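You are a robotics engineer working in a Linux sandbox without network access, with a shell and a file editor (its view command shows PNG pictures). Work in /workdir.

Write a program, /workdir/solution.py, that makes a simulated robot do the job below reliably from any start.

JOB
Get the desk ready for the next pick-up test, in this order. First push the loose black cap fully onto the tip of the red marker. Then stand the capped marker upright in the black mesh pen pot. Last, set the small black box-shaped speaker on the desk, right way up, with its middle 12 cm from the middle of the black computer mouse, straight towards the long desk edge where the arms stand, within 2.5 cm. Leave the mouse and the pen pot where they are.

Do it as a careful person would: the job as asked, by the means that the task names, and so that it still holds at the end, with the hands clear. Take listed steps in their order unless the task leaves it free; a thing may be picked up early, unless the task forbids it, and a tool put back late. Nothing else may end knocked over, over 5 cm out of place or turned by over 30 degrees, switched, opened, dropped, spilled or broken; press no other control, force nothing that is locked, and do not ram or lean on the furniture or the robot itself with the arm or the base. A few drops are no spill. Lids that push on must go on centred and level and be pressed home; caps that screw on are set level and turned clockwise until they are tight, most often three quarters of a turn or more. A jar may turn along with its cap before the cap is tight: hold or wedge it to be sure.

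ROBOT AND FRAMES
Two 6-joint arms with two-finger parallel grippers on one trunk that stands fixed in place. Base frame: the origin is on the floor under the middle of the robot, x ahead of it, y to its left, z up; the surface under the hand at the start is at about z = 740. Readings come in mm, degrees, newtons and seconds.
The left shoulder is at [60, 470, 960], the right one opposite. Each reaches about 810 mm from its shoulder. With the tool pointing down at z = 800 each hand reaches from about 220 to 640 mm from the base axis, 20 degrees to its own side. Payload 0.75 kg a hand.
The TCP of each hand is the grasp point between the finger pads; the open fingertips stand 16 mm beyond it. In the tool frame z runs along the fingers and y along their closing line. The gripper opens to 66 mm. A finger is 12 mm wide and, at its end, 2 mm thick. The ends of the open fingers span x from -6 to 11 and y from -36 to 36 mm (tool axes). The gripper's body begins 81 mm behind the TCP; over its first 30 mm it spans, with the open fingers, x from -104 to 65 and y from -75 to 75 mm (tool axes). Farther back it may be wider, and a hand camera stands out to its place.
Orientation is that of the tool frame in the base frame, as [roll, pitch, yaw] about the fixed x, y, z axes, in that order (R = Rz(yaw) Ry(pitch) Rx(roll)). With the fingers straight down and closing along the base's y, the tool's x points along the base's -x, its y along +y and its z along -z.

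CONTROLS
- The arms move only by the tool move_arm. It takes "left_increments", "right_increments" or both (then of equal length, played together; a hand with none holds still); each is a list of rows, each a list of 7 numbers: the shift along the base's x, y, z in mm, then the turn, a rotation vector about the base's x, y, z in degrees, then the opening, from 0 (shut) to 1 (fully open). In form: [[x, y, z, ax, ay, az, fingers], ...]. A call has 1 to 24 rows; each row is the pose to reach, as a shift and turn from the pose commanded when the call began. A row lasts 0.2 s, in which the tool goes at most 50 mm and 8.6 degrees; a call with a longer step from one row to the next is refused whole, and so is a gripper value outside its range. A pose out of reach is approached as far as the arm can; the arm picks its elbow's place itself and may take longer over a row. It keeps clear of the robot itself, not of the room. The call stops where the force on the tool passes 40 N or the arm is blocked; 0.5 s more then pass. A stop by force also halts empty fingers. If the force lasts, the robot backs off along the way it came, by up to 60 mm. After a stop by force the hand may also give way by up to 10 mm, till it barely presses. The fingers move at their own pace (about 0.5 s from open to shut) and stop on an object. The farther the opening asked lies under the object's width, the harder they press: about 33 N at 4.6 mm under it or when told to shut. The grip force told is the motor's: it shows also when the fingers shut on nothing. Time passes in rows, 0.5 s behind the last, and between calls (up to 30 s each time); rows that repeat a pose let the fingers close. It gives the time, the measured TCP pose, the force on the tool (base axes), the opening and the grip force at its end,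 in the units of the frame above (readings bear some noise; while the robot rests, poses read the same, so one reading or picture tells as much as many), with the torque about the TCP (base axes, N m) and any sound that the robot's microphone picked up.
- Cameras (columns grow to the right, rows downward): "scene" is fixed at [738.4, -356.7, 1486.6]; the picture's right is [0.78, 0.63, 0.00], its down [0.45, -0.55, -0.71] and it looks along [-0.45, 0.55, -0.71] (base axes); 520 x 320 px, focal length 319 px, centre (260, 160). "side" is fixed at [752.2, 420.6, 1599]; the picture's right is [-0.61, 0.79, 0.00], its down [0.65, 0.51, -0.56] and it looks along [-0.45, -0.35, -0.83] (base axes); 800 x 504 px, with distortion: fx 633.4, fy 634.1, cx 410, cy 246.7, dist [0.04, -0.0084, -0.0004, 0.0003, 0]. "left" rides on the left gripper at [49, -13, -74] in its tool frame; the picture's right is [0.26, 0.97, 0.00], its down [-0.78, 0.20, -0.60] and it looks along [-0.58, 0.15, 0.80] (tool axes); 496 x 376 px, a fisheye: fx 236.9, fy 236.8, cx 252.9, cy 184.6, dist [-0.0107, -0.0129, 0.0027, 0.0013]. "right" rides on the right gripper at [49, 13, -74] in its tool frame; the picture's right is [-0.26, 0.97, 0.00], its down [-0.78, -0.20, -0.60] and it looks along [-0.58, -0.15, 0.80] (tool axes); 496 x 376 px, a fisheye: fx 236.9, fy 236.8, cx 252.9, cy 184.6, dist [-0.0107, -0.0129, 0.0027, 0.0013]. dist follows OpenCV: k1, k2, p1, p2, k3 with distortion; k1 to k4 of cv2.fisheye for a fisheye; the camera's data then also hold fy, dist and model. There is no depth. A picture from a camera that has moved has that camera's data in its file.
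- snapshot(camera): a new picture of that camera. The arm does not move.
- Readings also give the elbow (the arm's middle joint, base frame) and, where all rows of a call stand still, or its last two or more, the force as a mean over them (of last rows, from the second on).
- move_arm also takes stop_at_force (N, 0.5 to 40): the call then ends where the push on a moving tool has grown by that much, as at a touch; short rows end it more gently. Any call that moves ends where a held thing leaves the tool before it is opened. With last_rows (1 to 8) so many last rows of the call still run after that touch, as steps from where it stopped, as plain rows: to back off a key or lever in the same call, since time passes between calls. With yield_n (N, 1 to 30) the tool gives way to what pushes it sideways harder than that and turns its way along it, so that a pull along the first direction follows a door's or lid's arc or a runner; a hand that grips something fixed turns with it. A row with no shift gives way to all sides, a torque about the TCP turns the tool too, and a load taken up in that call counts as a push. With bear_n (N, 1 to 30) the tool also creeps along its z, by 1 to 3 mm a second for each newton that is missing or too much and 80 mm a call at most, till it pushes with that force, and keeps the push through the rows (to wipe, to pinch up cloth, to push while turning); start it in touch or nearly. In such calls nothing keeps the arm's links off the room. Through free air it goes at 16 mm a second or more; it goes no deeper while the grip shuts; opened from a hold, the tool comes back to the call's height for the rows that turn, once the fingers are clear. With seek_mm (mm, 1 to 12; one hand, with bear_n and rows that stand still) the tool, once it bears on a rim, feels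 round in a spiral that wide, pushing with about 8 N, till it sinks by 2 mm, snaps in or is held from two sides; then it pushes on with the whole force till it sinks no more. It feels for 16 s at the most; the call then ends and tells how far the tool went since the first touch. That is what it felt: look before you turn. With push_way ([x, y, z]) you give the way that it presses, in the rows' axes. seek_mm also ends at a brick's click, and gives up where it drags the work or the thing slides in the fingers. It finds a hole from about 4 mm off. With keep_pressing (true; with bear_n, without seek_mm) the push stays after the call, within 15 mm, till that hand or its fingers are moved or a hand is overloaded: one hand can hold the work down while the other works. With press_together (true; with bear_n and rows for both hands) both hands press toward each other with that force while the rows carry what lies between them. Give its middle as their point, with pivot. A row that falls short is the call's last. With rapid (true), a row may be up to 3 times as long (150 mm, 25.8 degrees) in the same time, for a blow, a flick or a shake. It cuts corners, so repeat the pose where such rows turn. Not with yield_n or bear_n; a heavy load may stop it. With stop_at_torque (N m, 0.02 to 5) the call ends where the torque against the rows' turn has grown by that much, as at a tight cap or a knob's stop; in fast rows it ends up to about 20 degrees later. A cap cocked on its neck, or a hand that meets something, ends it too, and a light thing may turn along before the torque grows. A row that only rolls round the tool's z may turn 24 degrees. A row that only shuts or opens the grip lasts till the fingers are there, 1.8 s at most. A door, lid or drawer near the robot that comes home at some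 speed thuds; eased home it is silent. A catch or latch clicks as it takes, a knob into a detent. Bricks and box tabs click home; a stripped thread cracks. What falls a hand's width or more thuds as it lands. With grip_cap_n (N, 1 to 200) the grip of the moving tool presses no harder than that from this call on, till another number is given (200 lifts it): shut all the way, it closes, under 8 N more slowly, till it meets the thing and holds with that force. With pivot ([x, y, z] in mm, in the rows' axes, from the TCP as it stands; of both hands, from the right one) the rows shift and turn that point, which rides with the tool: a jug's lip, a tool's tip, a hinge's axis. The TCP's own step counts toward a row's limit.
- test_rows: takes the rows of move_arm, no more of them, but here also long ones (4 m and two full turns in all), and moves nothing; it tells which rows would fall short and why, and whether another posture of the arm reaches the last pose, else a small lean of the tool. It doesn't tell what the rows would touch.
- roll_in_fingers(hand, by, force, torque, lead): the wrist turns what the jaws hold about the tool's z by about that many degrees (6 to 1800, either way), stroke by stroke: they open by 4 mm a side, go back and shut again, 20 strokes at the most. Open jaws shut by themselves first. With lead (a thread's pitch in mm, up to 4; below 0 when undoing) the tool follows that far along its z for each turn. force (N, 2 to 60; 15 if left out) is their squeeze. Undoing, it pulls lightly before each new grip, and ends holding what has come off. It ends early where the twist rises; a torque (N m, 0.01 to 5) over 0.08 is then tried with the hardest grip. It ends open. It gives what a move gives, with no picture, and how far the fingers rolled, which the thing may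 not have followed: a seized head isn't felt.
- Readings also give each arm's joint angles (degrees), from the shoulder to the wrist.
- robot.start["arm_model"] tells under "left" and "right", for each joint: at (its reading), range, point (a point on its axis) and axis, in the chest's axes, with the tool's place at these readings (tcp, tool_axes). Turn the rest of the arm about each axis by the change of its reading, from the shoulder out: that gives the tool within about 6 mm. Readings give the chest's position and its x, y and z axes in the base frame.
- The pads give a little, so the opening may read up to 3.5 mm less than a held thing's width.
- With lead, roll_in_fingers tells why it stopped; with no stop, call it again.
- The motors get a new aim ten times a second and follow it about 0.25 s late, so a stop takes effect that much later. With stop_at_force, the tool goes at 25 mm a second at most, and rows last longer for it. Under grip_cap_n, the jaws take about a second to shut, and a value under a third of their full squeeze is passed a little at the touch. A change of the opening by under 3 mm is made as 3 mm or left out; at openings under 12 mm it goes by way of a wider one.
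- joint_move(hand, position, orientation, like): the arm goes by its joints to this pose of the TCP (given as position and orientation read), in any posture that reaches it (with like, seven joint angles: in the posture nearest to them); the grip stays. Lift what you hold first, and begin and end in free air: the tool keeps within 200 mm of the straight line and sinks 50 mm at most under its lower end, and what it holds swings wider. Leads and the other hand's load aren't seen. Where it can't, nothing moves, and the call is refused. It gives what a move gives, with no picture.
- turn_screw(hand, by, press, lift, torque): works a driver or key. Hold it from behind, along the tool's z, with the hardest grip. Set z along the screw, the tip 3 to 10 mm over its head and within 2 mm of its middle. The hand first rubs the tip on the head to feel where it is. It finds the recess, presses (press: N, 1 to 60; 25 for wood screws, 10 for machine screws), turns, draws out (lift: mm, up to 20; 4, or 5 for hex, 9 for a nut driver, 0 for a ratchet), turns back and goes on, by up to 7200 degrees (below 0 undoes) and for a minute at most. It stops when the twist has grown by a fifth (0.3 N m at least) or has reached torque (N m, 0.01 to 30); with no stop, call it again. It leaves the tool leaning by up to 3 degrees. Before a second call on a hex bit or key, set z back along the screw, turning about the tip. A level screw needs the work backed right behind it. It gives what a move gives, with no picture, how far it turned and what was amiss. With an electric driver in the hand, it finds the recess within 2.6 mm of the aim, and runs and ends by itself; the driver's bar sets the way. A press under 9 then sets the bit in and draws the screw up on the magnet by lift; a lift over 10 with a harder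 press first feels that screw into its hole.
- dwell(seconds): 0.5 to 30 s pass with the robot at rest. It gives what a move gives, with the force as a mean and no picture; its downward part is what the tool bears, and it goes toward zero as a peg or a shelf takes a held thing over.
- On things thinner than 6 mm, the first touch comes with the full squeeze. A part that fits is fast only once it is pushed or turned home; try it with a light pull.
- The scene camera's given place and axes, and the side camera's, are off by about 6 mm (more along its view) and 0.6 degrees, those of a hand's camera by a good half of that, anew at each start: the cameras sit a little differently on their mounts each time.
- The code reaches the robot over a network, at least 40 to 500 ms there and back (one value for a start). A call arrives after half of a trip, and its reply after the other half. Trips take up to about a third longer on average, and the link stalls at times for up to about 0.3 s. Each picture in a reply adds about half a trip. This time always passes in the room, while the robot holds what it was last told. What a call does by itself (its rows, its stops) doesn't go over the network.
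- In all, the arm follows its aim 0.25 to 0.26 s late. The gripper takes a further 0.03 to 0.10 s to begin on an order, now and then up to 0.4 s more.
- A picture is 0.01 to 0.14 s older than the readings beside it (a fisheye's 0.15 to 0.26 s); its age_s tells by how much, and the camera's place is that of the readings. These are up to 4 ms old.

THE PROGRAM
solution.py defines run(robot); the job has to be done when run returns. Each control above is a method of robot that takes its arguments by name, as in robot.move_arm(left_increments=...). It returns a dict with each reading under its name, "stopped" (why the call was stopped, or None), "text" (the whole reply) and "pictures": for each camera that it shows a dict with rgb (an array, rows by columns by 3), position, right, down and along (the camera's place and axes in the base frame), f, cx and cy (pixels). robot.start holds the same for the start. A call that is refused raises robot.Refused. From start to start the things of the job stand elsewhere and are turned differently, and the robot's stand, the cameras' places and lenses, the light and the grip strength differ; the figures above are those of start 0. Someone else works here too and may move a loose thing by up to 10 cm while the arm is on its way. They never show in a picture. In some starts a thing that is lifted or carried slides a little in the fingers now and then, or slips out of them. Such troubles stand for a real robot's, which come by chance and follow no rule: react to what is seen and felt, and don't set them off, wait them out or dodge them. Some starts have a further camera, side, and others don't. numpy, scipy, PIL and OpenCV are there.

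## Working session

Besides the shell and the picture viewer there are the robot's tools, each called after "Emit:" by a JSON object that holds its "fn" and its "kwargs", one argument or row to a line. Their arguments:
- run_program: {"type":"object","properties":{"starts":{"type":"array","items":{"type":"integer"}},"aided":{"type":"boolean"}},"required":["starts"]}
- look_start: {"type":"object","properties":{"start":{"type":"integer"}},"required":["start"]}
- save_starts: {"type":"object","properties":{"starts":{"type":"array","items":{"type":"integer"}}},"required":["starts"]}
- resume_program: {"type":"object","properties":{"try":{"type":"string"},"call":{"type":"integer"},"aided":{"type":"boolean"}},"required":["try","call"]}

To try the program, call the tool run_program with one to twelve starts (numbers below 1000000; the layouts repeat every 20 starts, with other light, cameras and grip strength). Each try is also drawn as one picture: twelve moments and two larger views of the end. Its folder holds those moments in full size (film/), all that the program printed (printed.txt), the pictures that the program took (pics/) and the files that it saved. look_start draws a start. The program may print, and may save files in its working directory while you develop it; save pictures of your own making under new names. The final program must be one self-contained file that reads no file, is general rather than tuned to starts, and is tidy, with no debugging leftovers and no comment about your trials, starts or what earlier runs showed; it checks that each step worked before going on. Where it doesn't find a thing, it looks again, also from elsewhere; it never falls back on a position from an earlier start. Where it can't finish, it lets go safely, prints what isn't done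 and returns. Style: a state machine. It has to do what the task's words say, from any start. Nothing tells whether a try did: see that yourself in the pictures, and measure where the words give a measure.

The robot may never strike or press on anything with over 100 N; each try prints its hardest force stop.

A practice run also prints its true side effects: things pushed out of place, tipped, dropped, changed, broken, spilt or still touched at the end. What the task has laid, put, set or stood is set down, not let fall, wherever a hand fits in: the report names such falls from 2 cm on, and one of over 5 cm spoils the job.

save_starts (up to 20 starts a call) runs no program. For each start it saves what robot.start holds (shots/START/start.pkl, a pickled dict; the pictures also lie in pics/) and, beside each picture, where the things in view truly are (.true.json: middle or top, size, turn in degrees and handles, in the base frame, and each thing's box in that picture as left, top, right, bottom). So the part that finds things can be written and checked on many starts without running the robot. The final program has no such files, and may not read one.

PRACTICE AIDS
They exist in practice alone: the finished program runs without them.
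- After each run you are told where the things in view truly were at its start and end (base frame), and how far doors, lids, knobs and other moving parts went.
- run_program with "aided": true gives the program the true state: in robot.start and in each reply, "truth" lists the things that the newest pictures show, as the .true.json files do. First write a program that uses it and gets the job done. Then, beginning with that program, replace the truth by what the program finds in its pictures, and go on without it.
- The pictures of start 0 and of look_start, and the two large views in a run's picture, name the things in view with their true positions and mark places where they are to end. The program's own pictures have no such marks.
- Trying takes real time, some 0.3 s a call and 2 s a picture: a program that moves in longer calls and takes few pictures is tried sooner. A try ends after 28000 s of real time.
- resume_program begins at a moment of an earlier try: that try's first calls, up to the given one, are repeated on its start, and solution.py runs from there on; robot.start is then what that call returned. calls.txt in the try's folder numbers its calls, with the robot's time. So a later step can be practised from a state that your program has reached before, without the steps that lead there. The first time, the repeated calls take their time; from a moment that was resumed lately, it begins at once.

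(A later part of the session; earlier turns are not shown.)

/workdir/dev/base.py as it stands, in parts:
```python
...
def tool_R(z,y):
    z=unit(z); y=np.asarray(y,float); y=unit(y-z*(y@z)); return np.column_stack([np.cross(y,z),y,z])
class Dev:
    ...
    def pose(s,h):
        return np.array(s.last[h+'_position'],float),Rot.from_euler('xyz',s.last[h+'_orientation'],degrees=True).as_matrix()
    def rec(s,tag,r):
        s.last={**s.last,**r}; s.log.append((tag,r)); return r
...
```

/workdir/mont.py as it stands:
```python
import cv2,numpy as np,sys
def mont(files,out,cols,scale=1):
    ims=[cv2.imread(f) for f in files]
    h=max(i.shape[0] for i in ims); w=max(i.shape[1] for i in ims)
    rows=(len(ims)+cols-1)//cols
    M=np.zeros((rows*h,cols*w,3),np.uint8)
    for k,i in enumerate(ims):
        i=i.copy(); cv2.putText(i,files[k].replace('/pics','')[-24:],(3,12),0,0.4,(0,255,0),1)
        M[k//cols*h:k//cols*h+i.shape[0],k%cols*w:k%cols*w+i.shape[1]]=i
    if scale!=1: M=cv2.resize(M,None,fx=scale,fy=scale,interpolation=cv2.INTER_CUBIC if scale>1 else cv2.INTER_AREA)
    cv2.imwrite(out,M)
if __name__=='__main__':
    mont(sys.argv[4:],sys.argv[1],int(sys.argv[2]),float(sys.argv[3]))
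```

View /workdir/runs/002_start0/film.png

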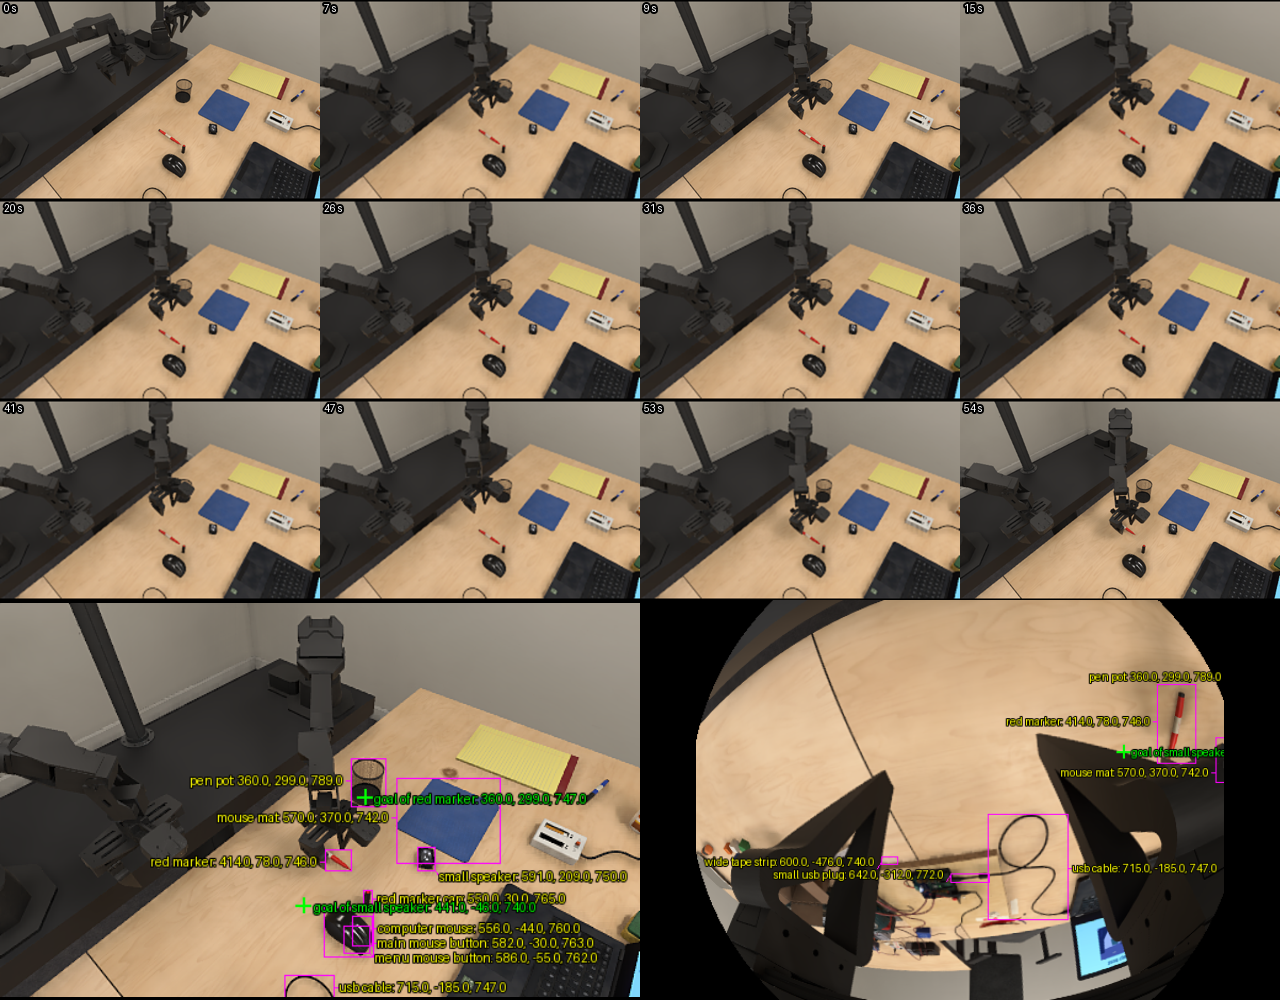

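```bash
cd /workdir; cat > dev/geo.py <<'E'
import numpy as np, cv2
from scipy.spatial.transform import Rotation as Rot
class Cam:
    def __init__(s,p):
        s.rgb=p.get('rgb'); s.pos=np.array(p['position'],float)
        R=np.column_stack([p['right'],p['down'],p['along']]).astype(float)
        u,_,vt=np.linalg.svd(R); s.R=u@vt
        s.f=np.array([p['f'],p.get('fy',p['f'])],float); s.c=np.array([p['cx'],p['cy']],float)
        s.model=p.get('model'); s.dist=np.array(p.get('dist',[0]*5),float)
    def pix(s,v):
        v=np.asarray(v,float)
        if s.model=='fisheye':
            r=np.hypot(v[...,0],v[...,1])+1e-12; t=np.arctan2(r,v[...,2]); k=s.dist; t2=t*t
            d=t*(1+t2*(k[0]+t2*(k[1]+t2*(k[2]+t2*k[3]))))
            return v[...,:2]*(d/r)[...,None]*s.f+s.c
        x=v[...,0]/v[...,2]; y=v[...,1]/v[...,2]; k1,k2,p1,p2,k3=s.dist; r=x*x+y*y; g=1+r*(k1+r*(k2+r*k3))
        return np.stack([x*g+2*p1*x*y+p2*(r+2*x*x),y*g+p1*(r+2*y*y)+2*p2*x*y],-1)*s.f+s.c
    def project(s,P): return s.pix((np.asarray(P,float)-s.pos)@s.R)
    def ray_c(s,uv):
        m=(np.asarray(uv,float)-s.c)/s.f
        if s.model=='fisheye':
            d=np.linalg.norm(m,axis=-1)+1e-12; t=d.copy(); k=s.dist
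            for _ in range(8):
                t2=t*t; t=d/(1+t2*(k[0]+t2*(k[1]+t2*(k[2]+t2*k[3]))))
            return np.concatenate([m*(np.sin(t)/d)[...,None],np.cos(t)[...,None]],-1)
        x=m.copy()
        for _ in range(6):
            v=np.concatenate([x,np.ones(x.shape[:-1]+(1,))],-1); x=x+m-(s.pix(v)-s.c)/s.f
        v=np.concatenate([x,np.ones(x.shape[:-1]+(1,))],-1); return v/np.linalg.norm(v,axis=-1,keepdims=True)
    def ray(s,uv): return s.ray_c(uv)@s.R.T
    def hit(s,uv,z):
        r=s.ray(uv); return s.pos+r*((z-s.pos[2])/r[...,2])[...,None]
class Kin:
    def __init__(s,m,chest=(0,0,960)):
        idx=[0,1,3,4,5,6]; s.at=np.array(m['at'])[idx]; s.pt=np.array(m['point'])[idx]+chest; s.ax=np.array(m['axis'])[idx]
        s.ax/=np.linalg.norm(s.ax,axis=1)[:,None]
        s.p=np.array(m['tcp'])+chest; s.R=Rot.from_matrix(np.array(m['tool_axes']).T).as_matrix()
    def fk(s,q,jac=False):
        R=np.eye(3); t=np.zeros(3); A=[];P=[]
        for i in range(6):
            A.append(R@s.ax[i]); P.append(R@s.pt[i]+t)
            Ri=Rot.from_rotvec(s.ax[i]*np.radians(q[i]-s.at[i])).as_matrix()
            t=R@(s.pt[i]-Ri@s.pt[i])+t; R=R@Ri
        p=R@s.p+t
        if jac: return p,R@s.R,np.array([np.r_[np.cross(a,p-x),a] for a,x in zip(A,P)]).T
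        return p,R@s.R
    def ik(s,p,R,q):
        q=np.array(q,float)
        for _ in range(30):
            p0,R0,J=s.fk(q,True); e=np.r_[p-p0,Rot.from_matrix(R@R0.T).as_rotvec()]
            dq=np.degrees(np.linalg.solve(J,e)); q+=dq*min(1,15/max(abs(dq).max(),1e-9))
            if abs(dq).max()<1e-4: break
        return q
E
cat > dev/a1.py <<'E'
import sys; sys.path.insert(0,'dev')
from geo import *
import pickle,json
np.set_printoptions(precision=1,suppress=True,linewidth=200)
for s in range(20):
    st=pickle.load(open(f'shots/{s}/start.pkl','rb'))
    out=[]
    for c in ['left','right']:
        cam=Cam(st['pictures'][c]); A=[];B=[]
        for t in json.load(open(f'shots/{s}/pics/000_{c}.true.json'))['things']:
            if t['name'] in('red marker','pen pot','small speaker','computer mouse','red marker cap') and 'box' in t:
                b=np.array(t['box'],float); uv=cam.project(t['centre']); out.append(f"{c[0]}:{t['name'][-3:]}{(b[:2]+b[2:])/2-uv}")
    print(s,' '.join(out))
# model consistency
st=pickle.load(open('shots/0/start.pkl','rb')); K=Kin(st['arm_model']['left'])
log=pickle.load(open('runs/002_start0/log.pkl','rb'))
for tag,r in log[-30::3]:
    if tag!='move': continue
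    q=np.array(r['left_joint angles'])[[0,1,3,4,5,6]]; p,R=K.fk(q)
    print(p-r['left_position'],Rot.from_matrix(R@Rot.from_euler('xyz',r['left_orientation'],degrees=True).as_matrix().T).as_rotvec(degrees=True))
E
python3 dev/a1.py; python3 mont.py v/a.png 3 1 runs/002_start0/pics/0{11,57,60,64,67,70,74,77,80}_left.png
```

```text
0 l:ker[ 7.  -3.5] l:pot[ 7.6 10.6] l:ker[6.  7.7] l:use[  7.1 -12.8] r:ker[-12.6  -6.2] r:pot[-8.1  1.8] r:use[-12.1  -9.8] r:cap[-11.3  -4.4]
1 l:ker[-0.2  3.2] l:pot[-6.4  5.4] l:ker[-7.1  8.9] l:use[ 1.  -6.8] l:cap[-3.4  2.6] r:ker[-3.6 -6.9] r:pot[ -5.7 -24.1] r:use[-4.3 -9.1] r:cap[-2.8 -4.6]
2 l:ker[10.1 -4.1] l:pot[ 4.4 13.6] l:ker[8.4 9.8] l:use[12.3 -2.4] r:ker[ -3.7 -12.4] r:pot[ -0.4 -10.3] r:use[ 0.5 -9.9]
3 l:ker[  0.9 -11.4] l:pot[-0.9 10.3] l:ker[-6.8  1.4] r:ker[ -8.3 -12.5] r:pot[-4.9  8.3] r:use[-6.1  2.6] r:cap[-5.7  6.6]
4 l:ker[ 3.7 -2.9] l:pot[-1.6  4.6] l:ker[-1.   3.7] r:ker[-14.4 -14.1] r:pot[-5.1  9.5] r:ker[-12.9  -2.6] r:use[-16.4  -3. ] r:cap[-14.1   3.1]
5 l:ker[ 9.2 -9.3] l:pot[ 4.2 13. ] l:ker[3.6 7.1] r:ker[-3.3  0.1] r:pot[-2.2 10.3] r:use[-4.4  2. ] r:cap[-3.8  6.3]
6 l:ker[ 1.2 -2.9] l:pot[4.3 0. ] l:ker[-0.5 -3.7] l:cap[ 1.5 -2. ] r:ker[-11.7  -7.1] r:pot[-16.3  -7.8] r:ker[-9.8 -3.8] r:use[-9.4 -8.8] r:cap[-11.2  -2.7]
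7 l:ker[-9.8 -7.5] l:pot[-8.1 -2.1] l:ker[-12.1  -5.3] l:use[ -7.6 -10.3] l:cap[-10.1  -8.7] r:ker[  2.7 -15.8] r:pot[-4.3 -0.8] r:ker[  0.  -15.5] r:use[ -1.  -21.1] r:cap[ -1.9 -11.1]
8 l:ker[ -0.2 -23. ] l:pot[ 2.7 -6.1] l:ker[ -0.7 -10.1] l:use[  1.9 -19.9] r:ker[-16.7   8.3] r:pot[-18.6  13.6] r:use[-16.2   3.5] r:cap[-17.8   8.8]
9 l:ker[  4.4 -18.1] l:pot[ 4.  -7.5] r:ker[ 5. -1.] r:pot[5.3 3.2] r:use[ 2.3 -4.2] r:cap[ 2.5 -5.3]
10 l:ker[-2.2 -6.8] l:pot[-8.3  0.7] l:ker[ 1.9 -2.9] l:use[ 0.9 -0.9] r:ker[ -6.7 -10.8] r:pot[ -8.7 -10.4] r:ker[ -1.6 -13.3] r:use[-7.5 -6. ] r:cap[ -3.1 -10.4]
11 l:ker[5.8 1.8] l:pot[15.2 -5. ] l:ker[ 9.7 -0.6] l:use[10.5  3.5] l:cap[12.6 -1.4] r:ker[-1.2 -5.7] r:pot[-2.4  3.6] r:ker[ 0.7 -1.5] r:use[-1.2 -1.3] r:cap[-2.2  5.9]
12 l:ker[ -2.8 -19.7] l:pot[ 11.9 -12.8] l:ker[  8.4 -12.9] l:use[ -2.1 -38.2] l:cap[ -2.4 -17.7] r:ker[-18.3   6.2] r:pot[-18.4   9.7] r:use[-20.4   1. ] r:cap[-18.9   6.6]
13 l:ker[ 5.7 -7.3] l:pot[ 4.8 -0.8] l:ker[ 2.7 -3.7] l:use[12.2 -3.5] l:cap[ 3.  -4.6] r:ker[-8.4  1.6] r:pot[ -8.7 -18. ] r:ker[-6.6  1.8] r:use[-3.2  0.3] r:cap[-5.1  4.2]
14 l:ker[-1.   1.2] l:pot[-10.1   2.5] l:ker[-0.5 -1.2] l:use[3.9 0.3] r:ker[ 15.1 -10.1] r:pot[17.6 -7. ] r:ker[15.6 -3.5] r:use[ 12.8 -14.2]
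15 l:ker[ -3.4 -15.3] l:pot[ -6.3 -13.5] l:ker[ -0.1 -17.6] l:use[  1.8 -17.4] l:cap[ -0.7 -13.7] r:ker[  1.  -20.6] r:pot[ 2.5 -5.5] r:ker[  4.9 -11. ] r:use[ 9.3 -5.4] r:cap[ 6.6 -3.6]
16 l:ker[  1.8 -16. ] l:pot[2.3 8.8] l:ker[-0.7  1.4] r:ker[-8.9  3.8] r:pot[-12.6  -4.5] r:ker[-7.7 -4.2] r:use[-3.   2.7] r:cap[-3.9  5.9]
17 l:ker[  5.3 -16. ] l:pot[ 1.9 -1.1] l:ker[ 8.4 -3.5] r:ker[ -2.8 -24.4] r:pot[  1.4 -17.2] r:use[ -3.1 -19.9]
18 l:ker[9.8 0.2] l:pot[4.2 7.8] l:ker[9.4 1.1] l:use[13.7 -6. ] r:ker[-12.3   4. ] r:pot[-10.4   1.8] r:use[-11.8   1.4] r:cap[-10.8   4.4]
19 l:ker[  4.1 -14.2] l:pot[  7.4 -10.1] l:ker[  4.6 -12.7] r:ker[-6.8 -1.2] r:pot[-5.4  1.6] r:use[-7.2 -4. ] r:cap[-7.7  1.1]
[ 0.   0.3 -0.1] [ 0.1  0.1 -0. ]
[ 0.2  0.6 -0.1] [0.  0.1 0. ]
[-0.3 -0.3 -0.4] [ 0.  -0.  -0.1]
[-0.2 -0.3  0.3] [-0.  -0.1 -0. ]
[0.4 0.1 0.2] [-0. -0. -0.]
[-0.5 -0.2 -0.3] [-0.   0.1  0. ]
[-0.2 -0.3  0.1] [-0.  -0.1 -0. ]
[0.3 0.1 0.2] [-0.  0. -0.]
[ 0.  -0.1  0.7] [-0.  -0.1 -0. ]
[ 0.3 -0.1 -0.3] [0.1 0.  0. ]
```

View /workdir/v/a.png

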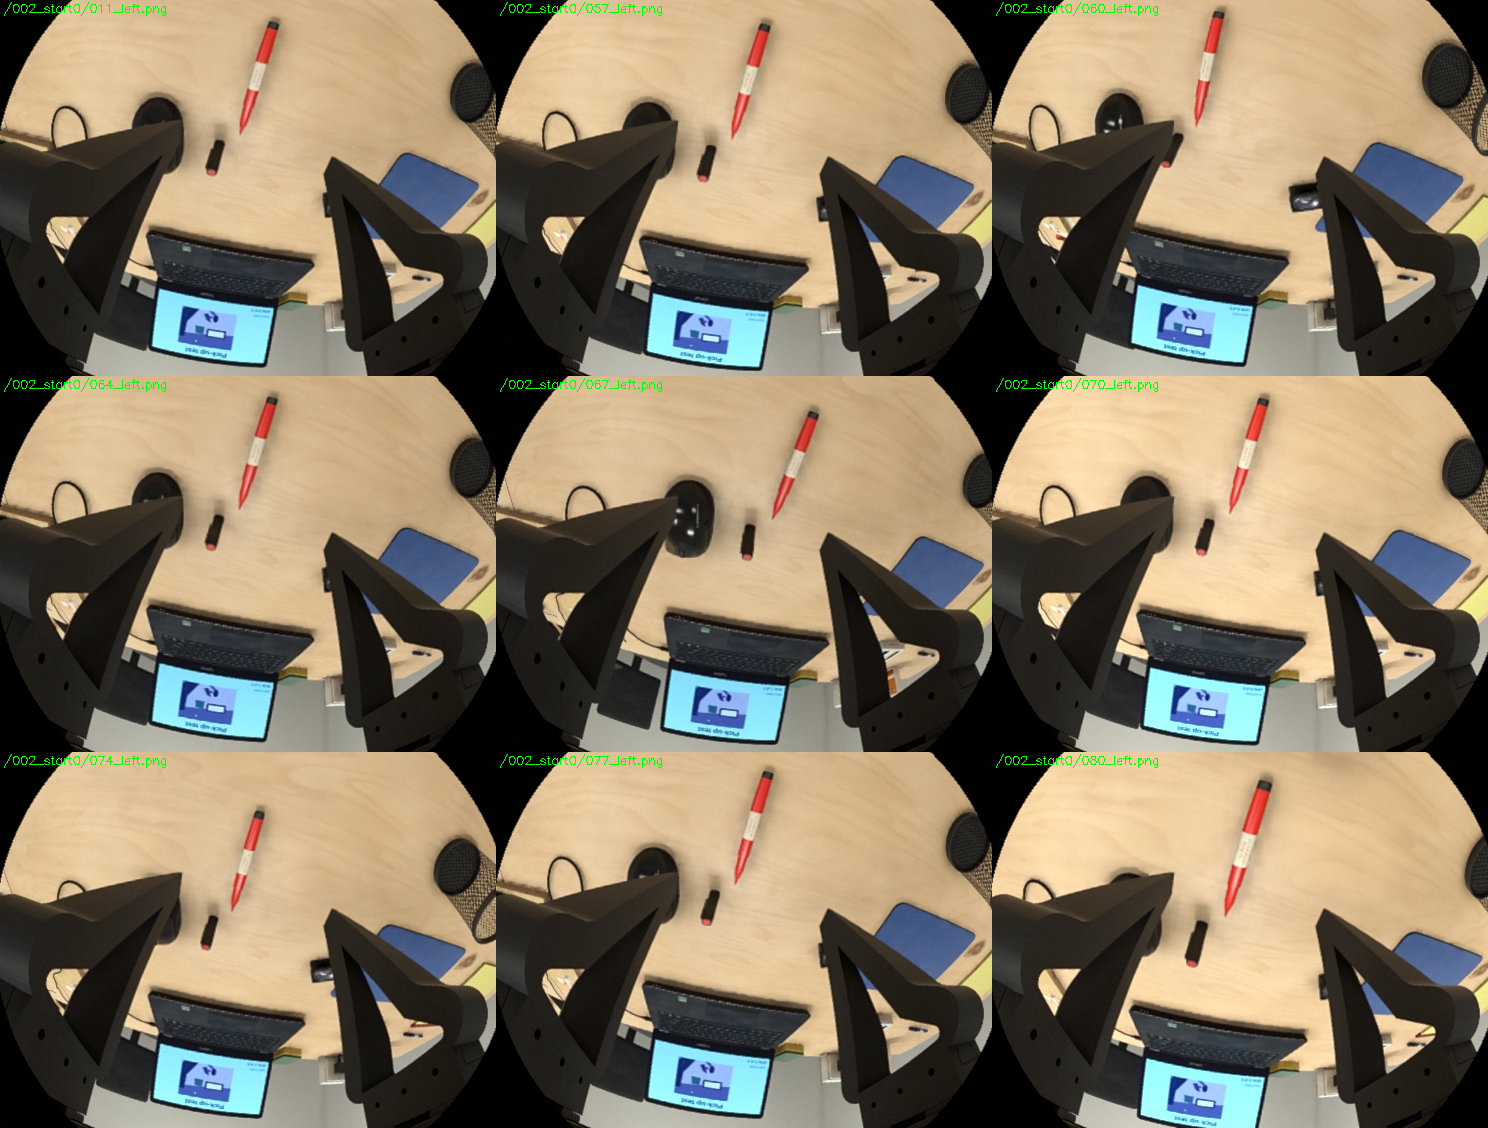

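```bash
cd /workdir; cat > dev/e2.py <<'E'
def run(robot):
    d=Dev(robot); rng=np.random.default_rng(0)
    K={h:Kin(robot.start['arm_model'][h]) for h in('left','right')}
    cmd={h:d.pose(h) for h in K}; data=[]
    def mv(T,hold=0,step=30):
        n=1; D={}
        for h,(p,R) in T.items():
            D[h]=(p-cmd[h][0],Rot.from_matrix(R@cmd[h][1].T).as_rotvec(degrees=True))
            n=int(max(n,np.ceil(np.linalg.norm(D[h][0])/step),np.ceil(np.linalg.norm(D[h][1])/8)))
        kw={h+'_increments':[[float(x) for x in(*(a*min(i,n)/n),*(b*min(i,n)/n),1)] for i in range(1,n+1+hold)] for h,(a,b) in D.items()}
        r=d.rec('move',robot.move_arm(**kw)); cmd.update(T)
        if r['stopped']: print(r['stopped'])
        data.append((dict(cmd),r))
    try:
        for (x,y,z,tilt) in [(380,200,950,0.0),(400,130,900,0.8),(450,100,850,0.4)]:
            B={'left':(np.array([x,y,z*1.]),tool_R([0,-tilt,-1],[-1,0.5,0])),'right':(np.array([x,-y,z*1.]),tool_R([0,tilt,-1],[1,0.5,0]))}
            mv(B)
            q0={h:K[h].ik(*B[h],np.array(d.last[h+'_joint angles'])[[0,1,3,4,5,6]]) for h in K}
            for i in range(24):
                dq=rng.normal(size=6)*(1.2 if i%2 else 0.6)
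                mv({h:K[h].fk(q0[h]+dq) for h in K},hold=(2 if i>=12 else 0))
                if i%6==0: 
                    r=d.rec('dwell',robot.dwell(seconds=2)); data.append((dict(cmd),r))
    finally:
        pickle.dump(data,open('data.pkl','wb'))
E
cat dev/base.py dev/geo.py dev/e2.py > solution.py
```

```text
(no output)
```

Emit:
{"fn": "run_program", "kwargs": {
  "starts": [0,3],
  "aided": true
}}

```text
start 0: the program ran to its end; ended at 108 s after 87 calls; force stops 0; side effects: none; picture: runs/003_start0/film.png
truly, at the start (base frame, mm): red marker middle [463.0, 50.0, 746.0], turned -90.0 degrees; pen pot middle [360.0, 299.0, 789.0], turned -23.0 degrees; small speaker middle [591.0, 209.0, 750.0], turned 121.0 degrees; desk top [645.0, -300.0, 740.0], turned -90.0 degrees; computer mouse middle [556.0, -44.0, 760.0], turned -89.0 degrees; red marker cap middle [550.0, 30.0, 765.0], turned -90.0 degrees; main mouse button middle [582.0, -30.0, 763.0], turned to -0.0 degrees (shut 0.0, open 2.0); scroll wheel middle [587.0, -42.0, 761.0], turned to -0.0 degrees (shut 0.0, open 360.0); menu mouse button middle [586.0, -55.0, 762.0], turned to -0.0 degrees (shut 0.0, open 2.0)
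truly, at the end (base frame, mm): red marker middle [463.0, 50.0, 746.0], turned -90.0 degrees; pen pot middle [360.0, 299.0, 789.0], turned -23.0 degrees; small speaker middle [591.0, 209.0, 750.0], turned 121.0 degrees; desk top [645.0, -300.0, 740.0], turned -90.0 degrees; computer mouse middle [556.0, -44.0, 760.0], turned -89.0 degrees; red marker cap middle [550.0, 30.0, 765.0], turned -90.0 degrees; menu mouse button middle [586.0, -55.0, 762.0], turned to -0.0 degrees (shut 0.0, open 2.0); scroll wheel middle [587.0, -42.0, 761.0], turned to -0.0 degrees (shut 0.0, open 360.0); main mouse button middle [582.0, -30.0, 763.0], turned to -0.0 degrees (shut 0.0, open 2.0); small usb plug middle [642.0, -312.0, 772.0], turned -2.0 degrees; mouse mat middle [570.0, 370.0, 742.0], turned -87.0 degrees; usb cable middle [715.0, -185.0, 747.0]; board usb socket middle [641.0, -349.0, 772.0], slid to 0.0 (shut 0.0, open 0.0); round power plug middle [695.0, -334.0, 774.0], turned -2.0 degrees; board power socket middle [695.0, -350.0, 774.0], slid to 0.0 (shut 0.0, open 0.0); green circuit board middle [676.0, -393.0, 769.0], turned -92.0 degrees
truly, parts that move: main mouse button turns from 0 (shut) to 2 (open) degrees: -0 at the start, -0 to -0 on the way, -0 at the end; scroll wheel turns from 0 (shut) to 360 (open) degrees: -0 at the start, -0 to -0 on the way, -0 at the end; menu mouse button turns from 0 (shut) to 2 (open) degrees: -0 at the start, -0 to -0 on the way, -0 at the end; board usb socket slides from 0 (shut) to 0 (open) mm: 0 at the start, 0 to 0 on the way, 0 at the end; board power socket slides from 0 (shut) to 0 (open) mm: 0 at the start, 0 to 0 on the way, 0 at the end

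start 3: the program ran to its end; ended at 115 s after 87 calls; force stops 0; side effects: none; picture: runs/003_start3/film.png
truly, at the start (base frame, mm): red marker middle [413.0, 0.0, 746.0], turned -90.0 degrees; pen pot middle [324.0, 212.0, 789.0], turned 33.0 degrees; small speaker middle [645.0, 99.0, 750.0], turned -97.0 degrees; desk top [595.0, -350.0, 740.0], turned -90.0 degrees; computer mouse middle [637.0, -137.0, 760.0], turned -89.0 degrees; red marker cap middle [500.0, -20.0, 765.0], turned -90.0 degrees
truly, at the end (base frame, mm): red marker middle [413.0, 0.0, 746.0], turned -90.0 degrees; pen pot middle [324.0, 212.0, 789.0], turned 33.0 degrees; small speaker middle [645.0, 99.0, 750.0], turned -97.0 degrees; desk top [595.0, -350.0, 740.0], turned -90.0 degrees; computer mouse middle [637.0, -137.0, 760.0], turned -89.0 degrees; red marker cap middle [500.0, -20.0, 765.0], turned -90.0 degrees; mouse mat middle [520.0, 320.0, 742.0], turned -87.0 degrees; main mouse button middle [663.0, -124.0, 763.0], turned to -0.0 degrees (shut 0.0, open 2.0); scroll wheel middle [668.0, -136.0, 761.0], turned to -0.0 degrees (shut 0.0, open 360.0); menu mouse button middle [667.0, -149.0, 762.0], turned to -0.0 degrees (shut 0.0, open 2.0); usb cable middle [665.0, -235.0, 747.0]; small usb plug middle [592.0, -362.0, 772.0], turned -2.0 degrees; board usb socket middle [591.0, -399.0, 772.0], slid to 0.0 (shut 0.0, open 0.0); round power plug middle [645.0, -384.0, 774.0], turned -2.0 degrees; board power socket middle [645.0, -400.0, 774.0], slid to 0.0 (shut 0.0, open 0.0); green circuit board middle [626.0, -443.0, 769.0], turned -92.0 degrees
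truly, parts that move: menu mouse button turns from 0 (shut) to 2 (open) degrees: -0 at the start, -0 to -0 on the way, -0 at the end; main mouse button turns from 0 (shut) to 2 (open) degrees: -0 at the start, -0 to -0 on the way, -0 at the end; scroll wheel turns from 0 (shut) to 360 (open) degrees: -0 at the start, -0 to -0 on the way, -0 at the end; forward arrow key slides from 0 (shut) to 2 (open) mm: -0 at the start, -0 to -0 on the way, -0 at the end; down arrow key slides from 0 (shut) to 2 (open) mm: -0 at the start, -0 to -0 on the way, -0 at the end; menu key slides from 0 (shut) to 2 (open) mm: -0 at the start, -0 to -0 on the way, -0 at the end; fn key slides from 0 (shut) to 2 (open) mm: -0 at the start, -0 to -0 on the way, -0 at the end; second charger bay slides from 0 (shut) to 0 (open) mm: -0 at the start, -0 to -0 on the way, -0 at the end
```

```bash
cd /workdir; cat > dev/a2.py <<'E'
import sys; sys.path.insert(0,'dev')
from geo import *
import pickle
from PIL import Image
np.set_printoptions(precision=2,suppress=True,linewidth=200)
img=np.full((4*260,6*260,3),255,np.uint8); row=0
for s in (0,3):
  st=pickle.load(open(f'shots/{s}/start.pkl','rb')); data=pickle.load(open(f'runs/003_start{s}/data.pkl','rb'))
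  for h in('left','right'):
    K=Kin(st['arm_model'][h]); Q=[];C=[]
    for cmd,r in data:
        q=np.array(r[h+'_joint angles'])[[0,1,3,4,5,6]]
        q2=K.ik(np.array(r[h+'_position']),Rot.from_euler('xyz',r[h+'_orientation'],degrees=True).as_matrix(),q)
        Q.append((q+q2)/2); C.append(K.ik(*cmd[h],q))
    Q=np.array(Q);C=np.array(C); E=C-Q; dQ=np.diff(Q,axis=0,prepend=Q[:1])
    for j in range(6):
        o=np.array([j*260+130,row*260+130]); cv2.line(img,tuple(o-[120,0]),tuple(o+[120,0]),(0,0,0)); cv2.line(img,tuple(o-[0,120]),tuple(o+[0,120]),(0,0,0))
        for k in(-1,1): cv2.line(img,tuple(o+[-120,k*100]),tuple(o+[120,k*100]),(200,200,200))
        for i in range(len(Q)):
            cv2.circle(img,(int(o[0]+np.clip(dQ[i,j]*40,-120,120)),int(o[1]-E[i,j]*100)),2,[(255,0,0),(0,160,0),(0,0,255)][i//29],-1)
    for g in range(3):
        sl=slice(g*29,g*29+29)
        print(s,h,g,Q[sl].mean(0),'up',np.array([np.median(E[sl][dQ[sl,j]>0.3,j]) for j in range(6)]),'dn',np.array([np.median(E[sl][dQ[sl,j]<-0.3,j]) for j in range(6)]))
    row+=1
cv2.imwrite('v/a.png',img)
E
python3 dev/a2.py
```

```text
0 left 0 [ 40.44  14.91  92.86  -1.05  73.56 104.58] up [-0.26  0.49  0.29  1.   -0.17 -0.57] dn [-0.59 -1.64 -0.7   0.72 -0.58 -0.81]
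0 left 1 [ 32.82  19.45 105.34  47.57  43.38  69.71] up [-0.26  0.84 -0.33  1.71  0.58 -1.63] dn [-0.51 -1.21 -1.03  1.41  0.32 -1.82]
0 left 2 [37.53 35.66 82.31 20.79 51.55 91.24] up [-0.16  0.54 -0.73  1.38  0.31 -1.03] dn [-0.45 -1.29 -1.14  1.02 -0.09 -1.21]
0 right 0 [ 40.4   14.38  93.02  -1.19  73.57 104.54] up [-0.22  1.29 -0.18  1.21 -0.11 -0.62] dn [-0.56 -0.9  -0.53  0.83 -0.74 -0.79]
0 right 1 [ 32.79  18.37 105.63  47.36  43.36  70.17] up [-0.16  2.09 -0.41  1.95  0.7  -2.09] dn [-0.51 -0.16 -1.35  1.37  0.39 -2.33]
0 right 2 [37.56 34.89 82.64 20.67 51.36 91.46] up [-0.17  1.54 -1.1   1.63  0.55 -1.37] dn [-0.51   nan -1.85  1.14  0.03 -1.39]
3 left 0 [ 40.3   14.31  93.05  -0.96  73.38 104.35] up [-0.1   0.99  0.17  0.95  0.   -0.35] dn [-0.55 -1.19 -0.76  0.57 -0.48 -0.38]
3 left 1 [ 32.76  18.87 105.7   47.92  43.26  69.39] up [-0.25  1.56 -0.32  1.31  0.83 -1.25] dn [-0.44 -0.93 -1.2   1.12  0.51 -1.6 ]
3 left 2 [37.51 35.15 82.8  21.01 51.1  91.  ] up [-0.06  1.39 -1.02  1.17  0.83 -0.86] dn [-0.45   nan -1.88  0.81  0.4  -0.93]
3 right 0 [ 40.41  14.31  93.33  -1.01  73.16 104.49] up [-0.17  1.08 -0.04  0.98  0.2  -0.41] dn [-0.47 -1.1  -1.22  0.68 -0.28 -0.76]
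3 right 1 [ 32.78  18.88 105.88  48.1   43.02  69.19] up [-0.14  1.5  -0.5   1.17  1.09 -1.21] dn [-0.54 -0.68 -1.51  0.73  0.65 -0.97]
3 right 2 [37.47 35.3  82.58 20.94 51.13 91.16] up [-0.14  1.1  -0.86  1.41  0.89 -0.98] dn [-0.43   nan -1.49  0.8   0.37 -1.12]
numpy/_core/fromnumeric.py:3860: RuntimeWarning: Mean of empty slice.
  return _methods._mean(a, axis=axis, dtype=dtype,
numpy/_core/_methods.py:144: RuntimeWarning: invalid value encountered in scalar divide
  ret = ret.dtype.type(ret / rcount)
```

View /workdir/v/a.png

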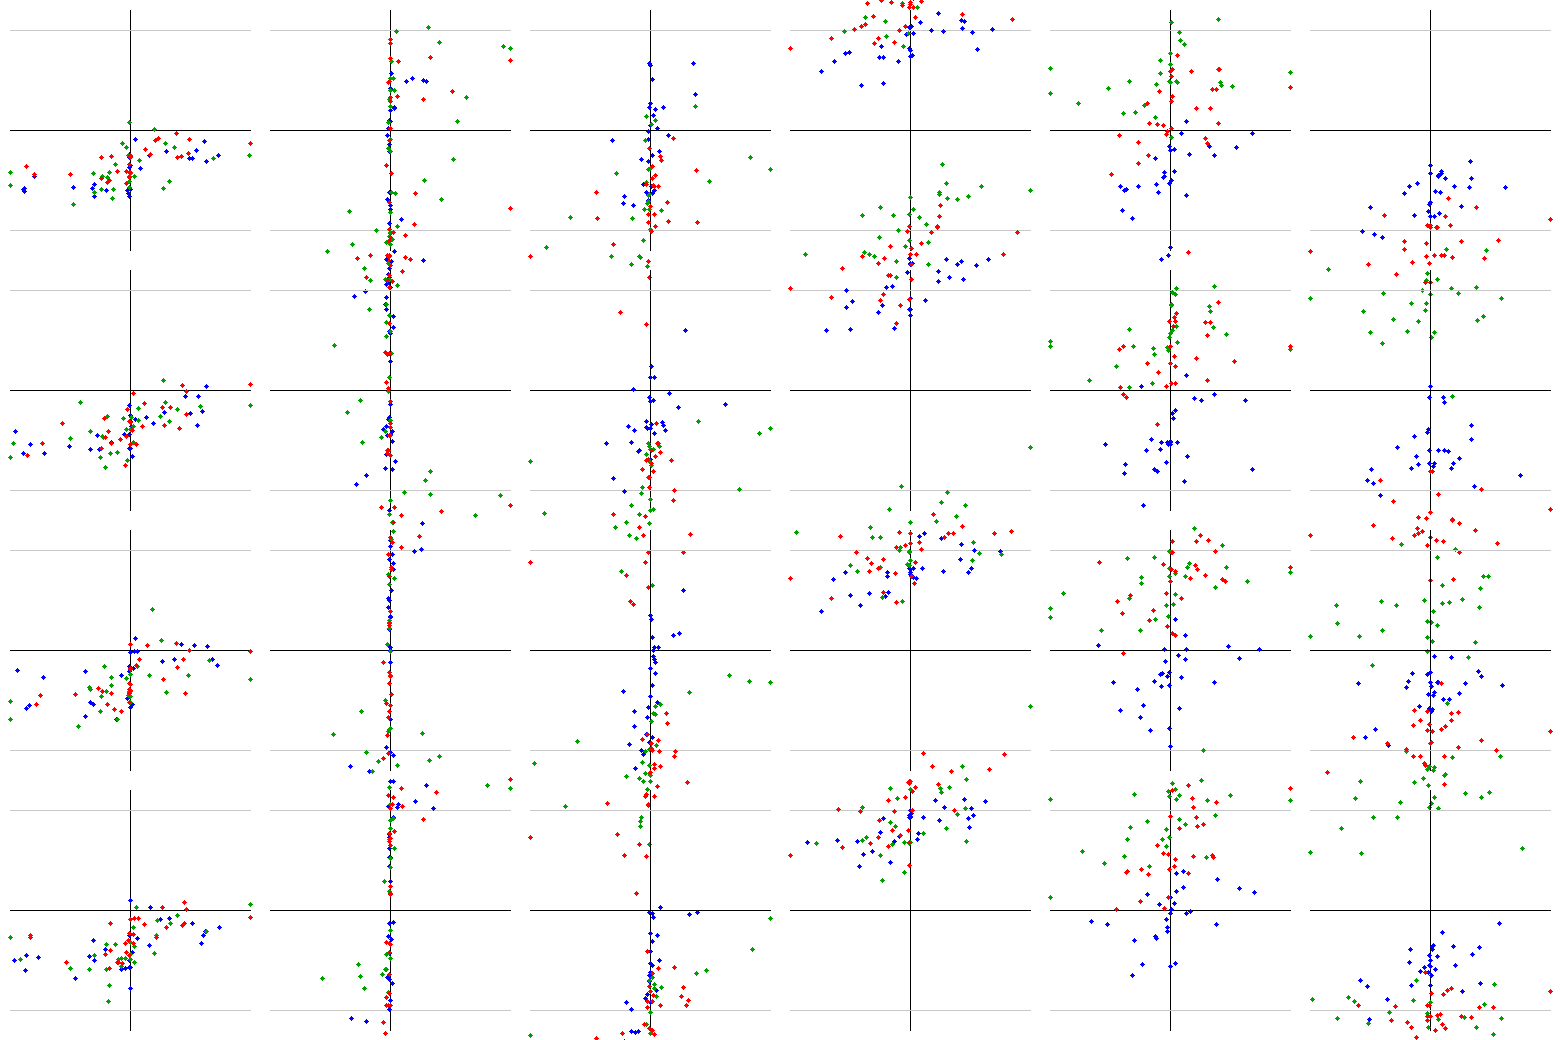

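```bash
cd /workdir; cat > dev/a3.py <<'E'
import sys; sys.path.insert(0,'dev')
from geo import *
import pickle
np.set_printoptions(precision=2,suppress=True,linewidth=200)
for s in (0,3):
  st=pickle.load(open(f'shots/{s}/start.pkl','rb')); data=pickle.load(open(f'runs/003_start{s}/data.pkl','rb'))
  for h in('left','right'):
    K=Kin(st['arm_model'][h]); Q=[];C=[];T=[];X=[]
    for cmd,r in data:
        q=np.array(r[h+'_joint angles'])[[0,1,3,4,5,6]]
        R=Rot.from_euler('xyz',r[h+'_orientation'],degrees=True).as_matrix()
        q2=K.ik(np.array(r[h+'_position']),R,q)
        Q.append(q2); C.append(K.ik(*cmd[h],q)); J=K.fk(q,True)[2]
        T.append(J.T@np.r_[np.array(r[h+'_wrist_force'])/1000,r[h+'_ft_torque']])
        X.append(np.r_[cmd[h][0]-r[h+'_position'],Rot.from_matrix(cmd[h][1]@R.T).as_rotvec(degrees=True),q2-q])
    Q=np.array(Q);C=np.array(C); E=C-Q; T=np.array(T); X=np.array(X)
    for g in range(3):
        sl=slice(g*29,g*29+29)
        f=[np.polyfit(T[sl,j],E[sl,j],1) for j in range(6)]
        print(s,h,g,'deg/Nm',np.array(f)[:,0],'off',np.array(f)[:,1],'res',np.array([np.std(E[sl,j]-np.polyval(f[j],T[sl,j])) for j in range(6)]))
        print('      tau lo/hi',np.percentile(T[sl],8,axis=0),np.percentile(T[sl],92,axis=0),'cart',X[sl].mean(0)[:6])
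    if s==0 and h=='left':
        for i in range(29,50): print(Q[i],E[i],T[i])
E
python3 dev/a3.py
```

```text
0 left 0 deg/Nm [-0.38 -0.12 -0.1  -0.17 -0.01 -2.04] off [-0.42 -0.35 -0.14  0.87 -0.48 -0.68] res [0.12 0.73 0.26 0.2  0.35 0.19]
      tau lo/hi [-0.41 -2.12 -4.72 -0.23 -3.04 -0.07] [0.42 2.19 4.93 0.22 3.   0.06] cart [ 1.89 -1.41  3.2  -1.26 -0.18  0.03]
0 left 1 deg/Nm [-0.03 -0.36 -0.12 -0.13 -0.05 -0.57] off [-0.39  0.22 -0.53  1.45  0.54 -1.74] res [0.2  0.56 0.31 0.28 0.26 0.3 ]
      tau lo/hi [-1.22 -1.13 -3.06 -0.76 -1.89 -0.08] [1.57 3.69 4.45 0.62 2.47 0.13] cart [ 3.9  -2.55  7.65 -1.48 -0.75 -0.47]
0 left 2 deg/Nm [-0.06 -0.11 -0.07 -0.17 -0.04  0.56] off [-0.33 -0.25 -0.84  1.19  0.17 -1.13] res [0.13 0.82 0.36 0.2  0.29 0.22]
      tau lo/hi [-1.22 -2.1  -4.51 -0.36 -3.27 -0.11] [1.27 2.48 6.02 0.38 3.56 0.08] cart [ 4.16 -3.37  7.88 -1.42 -0.47 -0.25]
[ 32.88  18.21 105.55  47.39  43.77  69.83] [-0.54  0.81 -0.42  1.67  0.62 -1.65] [-0.18 -3.07 -3.49  0.75 -0.52 -0.06]
[ 33.    18.28 105.31  47.55  43.42  70.42] [-0.47  0.52 -1.32  1.44  0.5  -1.6 ] [ 1.23  0.59  3.31 -0.61  2.08 -0.05]
[ 33.    18.4  105.08  47.74  43.24  70.37] [-0.47  0.4  -1.09  1.25  0.67 -1.54] [ 0.47  0.15  2.48 -0.56  1.5  -0.07]
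[ 32.57  18.46 105.1   47.62  43.48  67.79] [-0.57  0.66 -0.99  0.83  0.91 -1.39] [ 1.54  0.02  3.85 -0.52  2.04  0.05]
[ 32.84  18.47 105.04  46.49  43.77  69.21] [-0.33  0.48 -0.62  1.13  0.94 -1.21] [-0.49 -0.93 -0.48  0.03 -0.36 -0.01]
[ 32.38  18.46 107.56  47.34  43.77  68.29] [-0.68  0.27 -0.25  1.65  0.73 -1.89] [-0.64 -1.19 -3.53  0.65 -1.67 -0.04]
[ 33.5   18.56 107.12  47.61  44.09  70.08] [-0.17  1.   -1.35  1.48  0.85 -1.68] [ 1.95  0.73  4.76 -0.7   2.34  0.02]
[ 33.53  18.59 104.56  48.57  41.81  69.82] [-0.45  0.25 -1.2   1.73  0.26 -1.93] [ 1.    1.83  4.59 -0.78  2.24  0.05]
[ 32.82  18.6  106.02  48.    43.06  69.98] [-0.6  -0.21 -0.53  0.94  1.07 -1.48] [-0.6  -0.18 -3.3   0.79 -1.99  0.1 ]
[ 32.79  18.54 106.3   47.94  43.03  69.95] [-0.57 -0.15 -0.8   1.    1.11 -1.45] [-0.69  0.32 -2.3   0.53 -1.68  0.11]
[ 32.29  19.82 106.24  47.01  41.9   68.79] [-0.52  0.86 -0.69  1.48  0.17 -2.18] [ 0.78 -0.52  1.65  0.    1.5   0.13]
[ 33.14  19.83 105.88  48.22  43.11  69.42] [-0.15 -0.84 -0.92  1.82  0.52 -1.59] [ 0.25  3.19  3.36 -0.96  0.46 -0.08]
[ 32.21  19.83 105.62  46.87  42.3   70.65] [-0.44 -0.11 -1.29  1.45  0.18 -1.6 ] [ 1.    2.    3.58 -0.53  1.67  0.05]
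[ 32.83  19.79 105.63  46.77  43.52  70.6 ] [-0.01 -1.06 -0.4   1.52  0.59 -1.6 ] [-1.4   1.87 -2.2   0.26 -2.32  0.06]
[ 32.67  20.73 105.59  48.18  43.67  70.42] [-0.16  1.06 -1.41  1.57  0.5  -1.56] [ 2.12  0.72  4.98 -0.91  2.51 -0.07]
[ 32.57  19.84 105.41  49.27  43.85  68.78] [-0.24 -1.16 -0.8   1.63  0.5  -1.81] [ 0.42  3.81  2.17 -0.7  -0.43 -0.08]
[ 32.52  19.78 105.38  49.43  43.86  68.61] [-0.18 -1.1  -0.78  1.47  0.5  -1.64] [-0.16  3.29  1.41 -0.55 -0.7  -0.05]
[ 31.98  19.71 105.35  48.86  45.12  69.91] [-0.42  0.12 -0.82  1.83  0.48 -1.91] [ 1.19  2.36  3.67 -0.66  1.03  0.06]
[ 31.95  19.44 105.26  47.17  45.18  70.36] [ 0.1  -1.03 -0.55  1.01 -0.06 -1.22] [-1.5   2.05 -1.36  0.07 -1.58  0.06]
[ 31.3   18.42 104.24  46.14  40.32  68.87] [-0.46 -0.82 -1.24  1.76  0.36 -2.06] [ 0.63  4.27  3.85 -0.66  0.92  0.07]
[ 33.39  18.42 105.4   47.11  44.85  70.14] [-0.28  0.39  0.24  1.65  0.6  -1.84] [-0.32 -1.53 -1.47  0.39 -0.59  0.04]
0 right 0 deg/Nm [-0.37 -0.09 -0.05 -0.54 -0.02 -0.83] off [-0.38  0.22 -0.31  1.02 -0.5  -0.61] res [0.16 0.78 0.27 0.21 0.31 0.28]
      tau lo/hi [-0.39 -1.47 -5.41 -0.26 -3.56 -0.05] [0.39 2.51 4.83 0.2  2.8  0.04] cart [ 1.94  2.51  0.18  1.15  0.17 -0.07]
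0 right 1 deg/Nm [-0.03 -0.4  -0.1  -0.09 -0.05  0.22] off [-0.38  1.25 -0.92  1.67  0.56 -2.2 ] res [0.2  0.53 0.31 0.29 0.26 0.3 ]
      tau lo/hi [-1.42 -1.18 -2.93 -0.75 -2.23 -0.12] [1.52 3.23 4.07 0.67 2.51 0.1 ] cart [ 4.15  3.35  0.75  1.2  -0.26  0.75]
0 right 2 deg/Nm [-0.03 -0.11 -0.08 -0.34 -0.04  2.11] off [-0.35  0.57 -1.09  1.26  0.4  -1.35] res [0.2  0.88 0.41 0.28 0.33 0.22]
      tau lo/hi [-1.04 -1.99 -4.57 -0.46 -3.23 -0.11] [1.22 2.44 5.56 0.35 3.55 0.07] cart [3.85 3.36 2.51 1.13 0.02 0.44]
3 left 0 deg/Nm [-0.52 -0.19 -0.11 -0.24 -0.02 -1.28] off [-0.25  0.23 -0.37  0.78 -0.28 -0.42] res [0.17 0.73 0.27 0.19 0.3  0.2 ]
      tau lo/hi [-0.4  -2.43 -4.28 -0.2  -2.91 -0.04] [0.48 2.05 4.65 0.21 2.66 0.05] cart [ 1.65 -2.13 -0.07 -0.82  0.19  0.09]
3 left 1 deg/Nm [-0.09 -0.39 -0.13 -0.02 -0.04 -0.66] off [-0.34  0.73 -0.97  1.1   0.67 -1.43] res [0.21 0.59 0.24 0.33 0.25 0.33]
      tau lo/hi [-1.42 -2.   -3.48 -0.81 -2.24 -0.09] [1.46 3.93 4.37 0.61 2.38 0.07] cart [ 4.41 -2.96  4.37 -1.12 -0.43 -0.56]
3 left 2 deg/Nm [-0.09 -0.17 -0.09 -0.32 -0.02  0.77] off [-0.31  0.28 -1.33  0.96  0.67 -0.88] res [0.19 0.83 0.26 0.21 0.3  0.21]
      tau lo/hi [-1.12 -2.47 -4.35 -0.42 -3.2  -0.08] [1.51 1.91 5.68 0.35 3.75 0.07] cart [ 4.24 -3.44  5.35 -1.04 -0.09 -0.3 ]
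3 right 0 deg/Nm [-0.49 -0.16 -0.11 -0.09  0.   -1.73] off [-0.38  0.28 -0.58  0.84 -0.08 -0.57] res [0.14 0.74 0.21 0.18 0.27 0.18]
      tau lo/hi [-0.42 -2.06 -5.03 -0.2  -3.27 -0.07] [0.47 2.41 4.93 0.2  2.89 0.08] cart [ 2.49  2.11  1.27  0.9   0.17 -0.06]
3 right 1 deg/Nm [-0.05 -0.33 -0.13  0.02 -0.03 -0.14] off [-0.38  0.62 -1.17  0.94  0.9  -1.22] res [0.22 0.54 0.32 0.37 0.32 0.32]
      tau lo/hi [-1.78 -2.   -3.76 -0.8  -2.38 -0.1 ] [1.28 3.75 4.18 0.68 2.25 0.08] cart [ 4.61  3.02  5.26  1.11 -0.36  0.6 ]
3 right 2 deg/Nm [-0.08 -0.25 -0.07 -0.37 -0.03  0.98] off [-0.27  0.17 -1.08  1.02  0.61 -1.06] res [0.17 0.79 0.27 0.29 0.36 0.17]
      tau lo/hi [-1.12 -2.45 -4.5  -0.47 -3.09 -0.09] [1.15 2.28 5.6  0.41 3.43 0.09] cart [ 3.28  3.27  5.65  1.07 -0.1   0.44]
```

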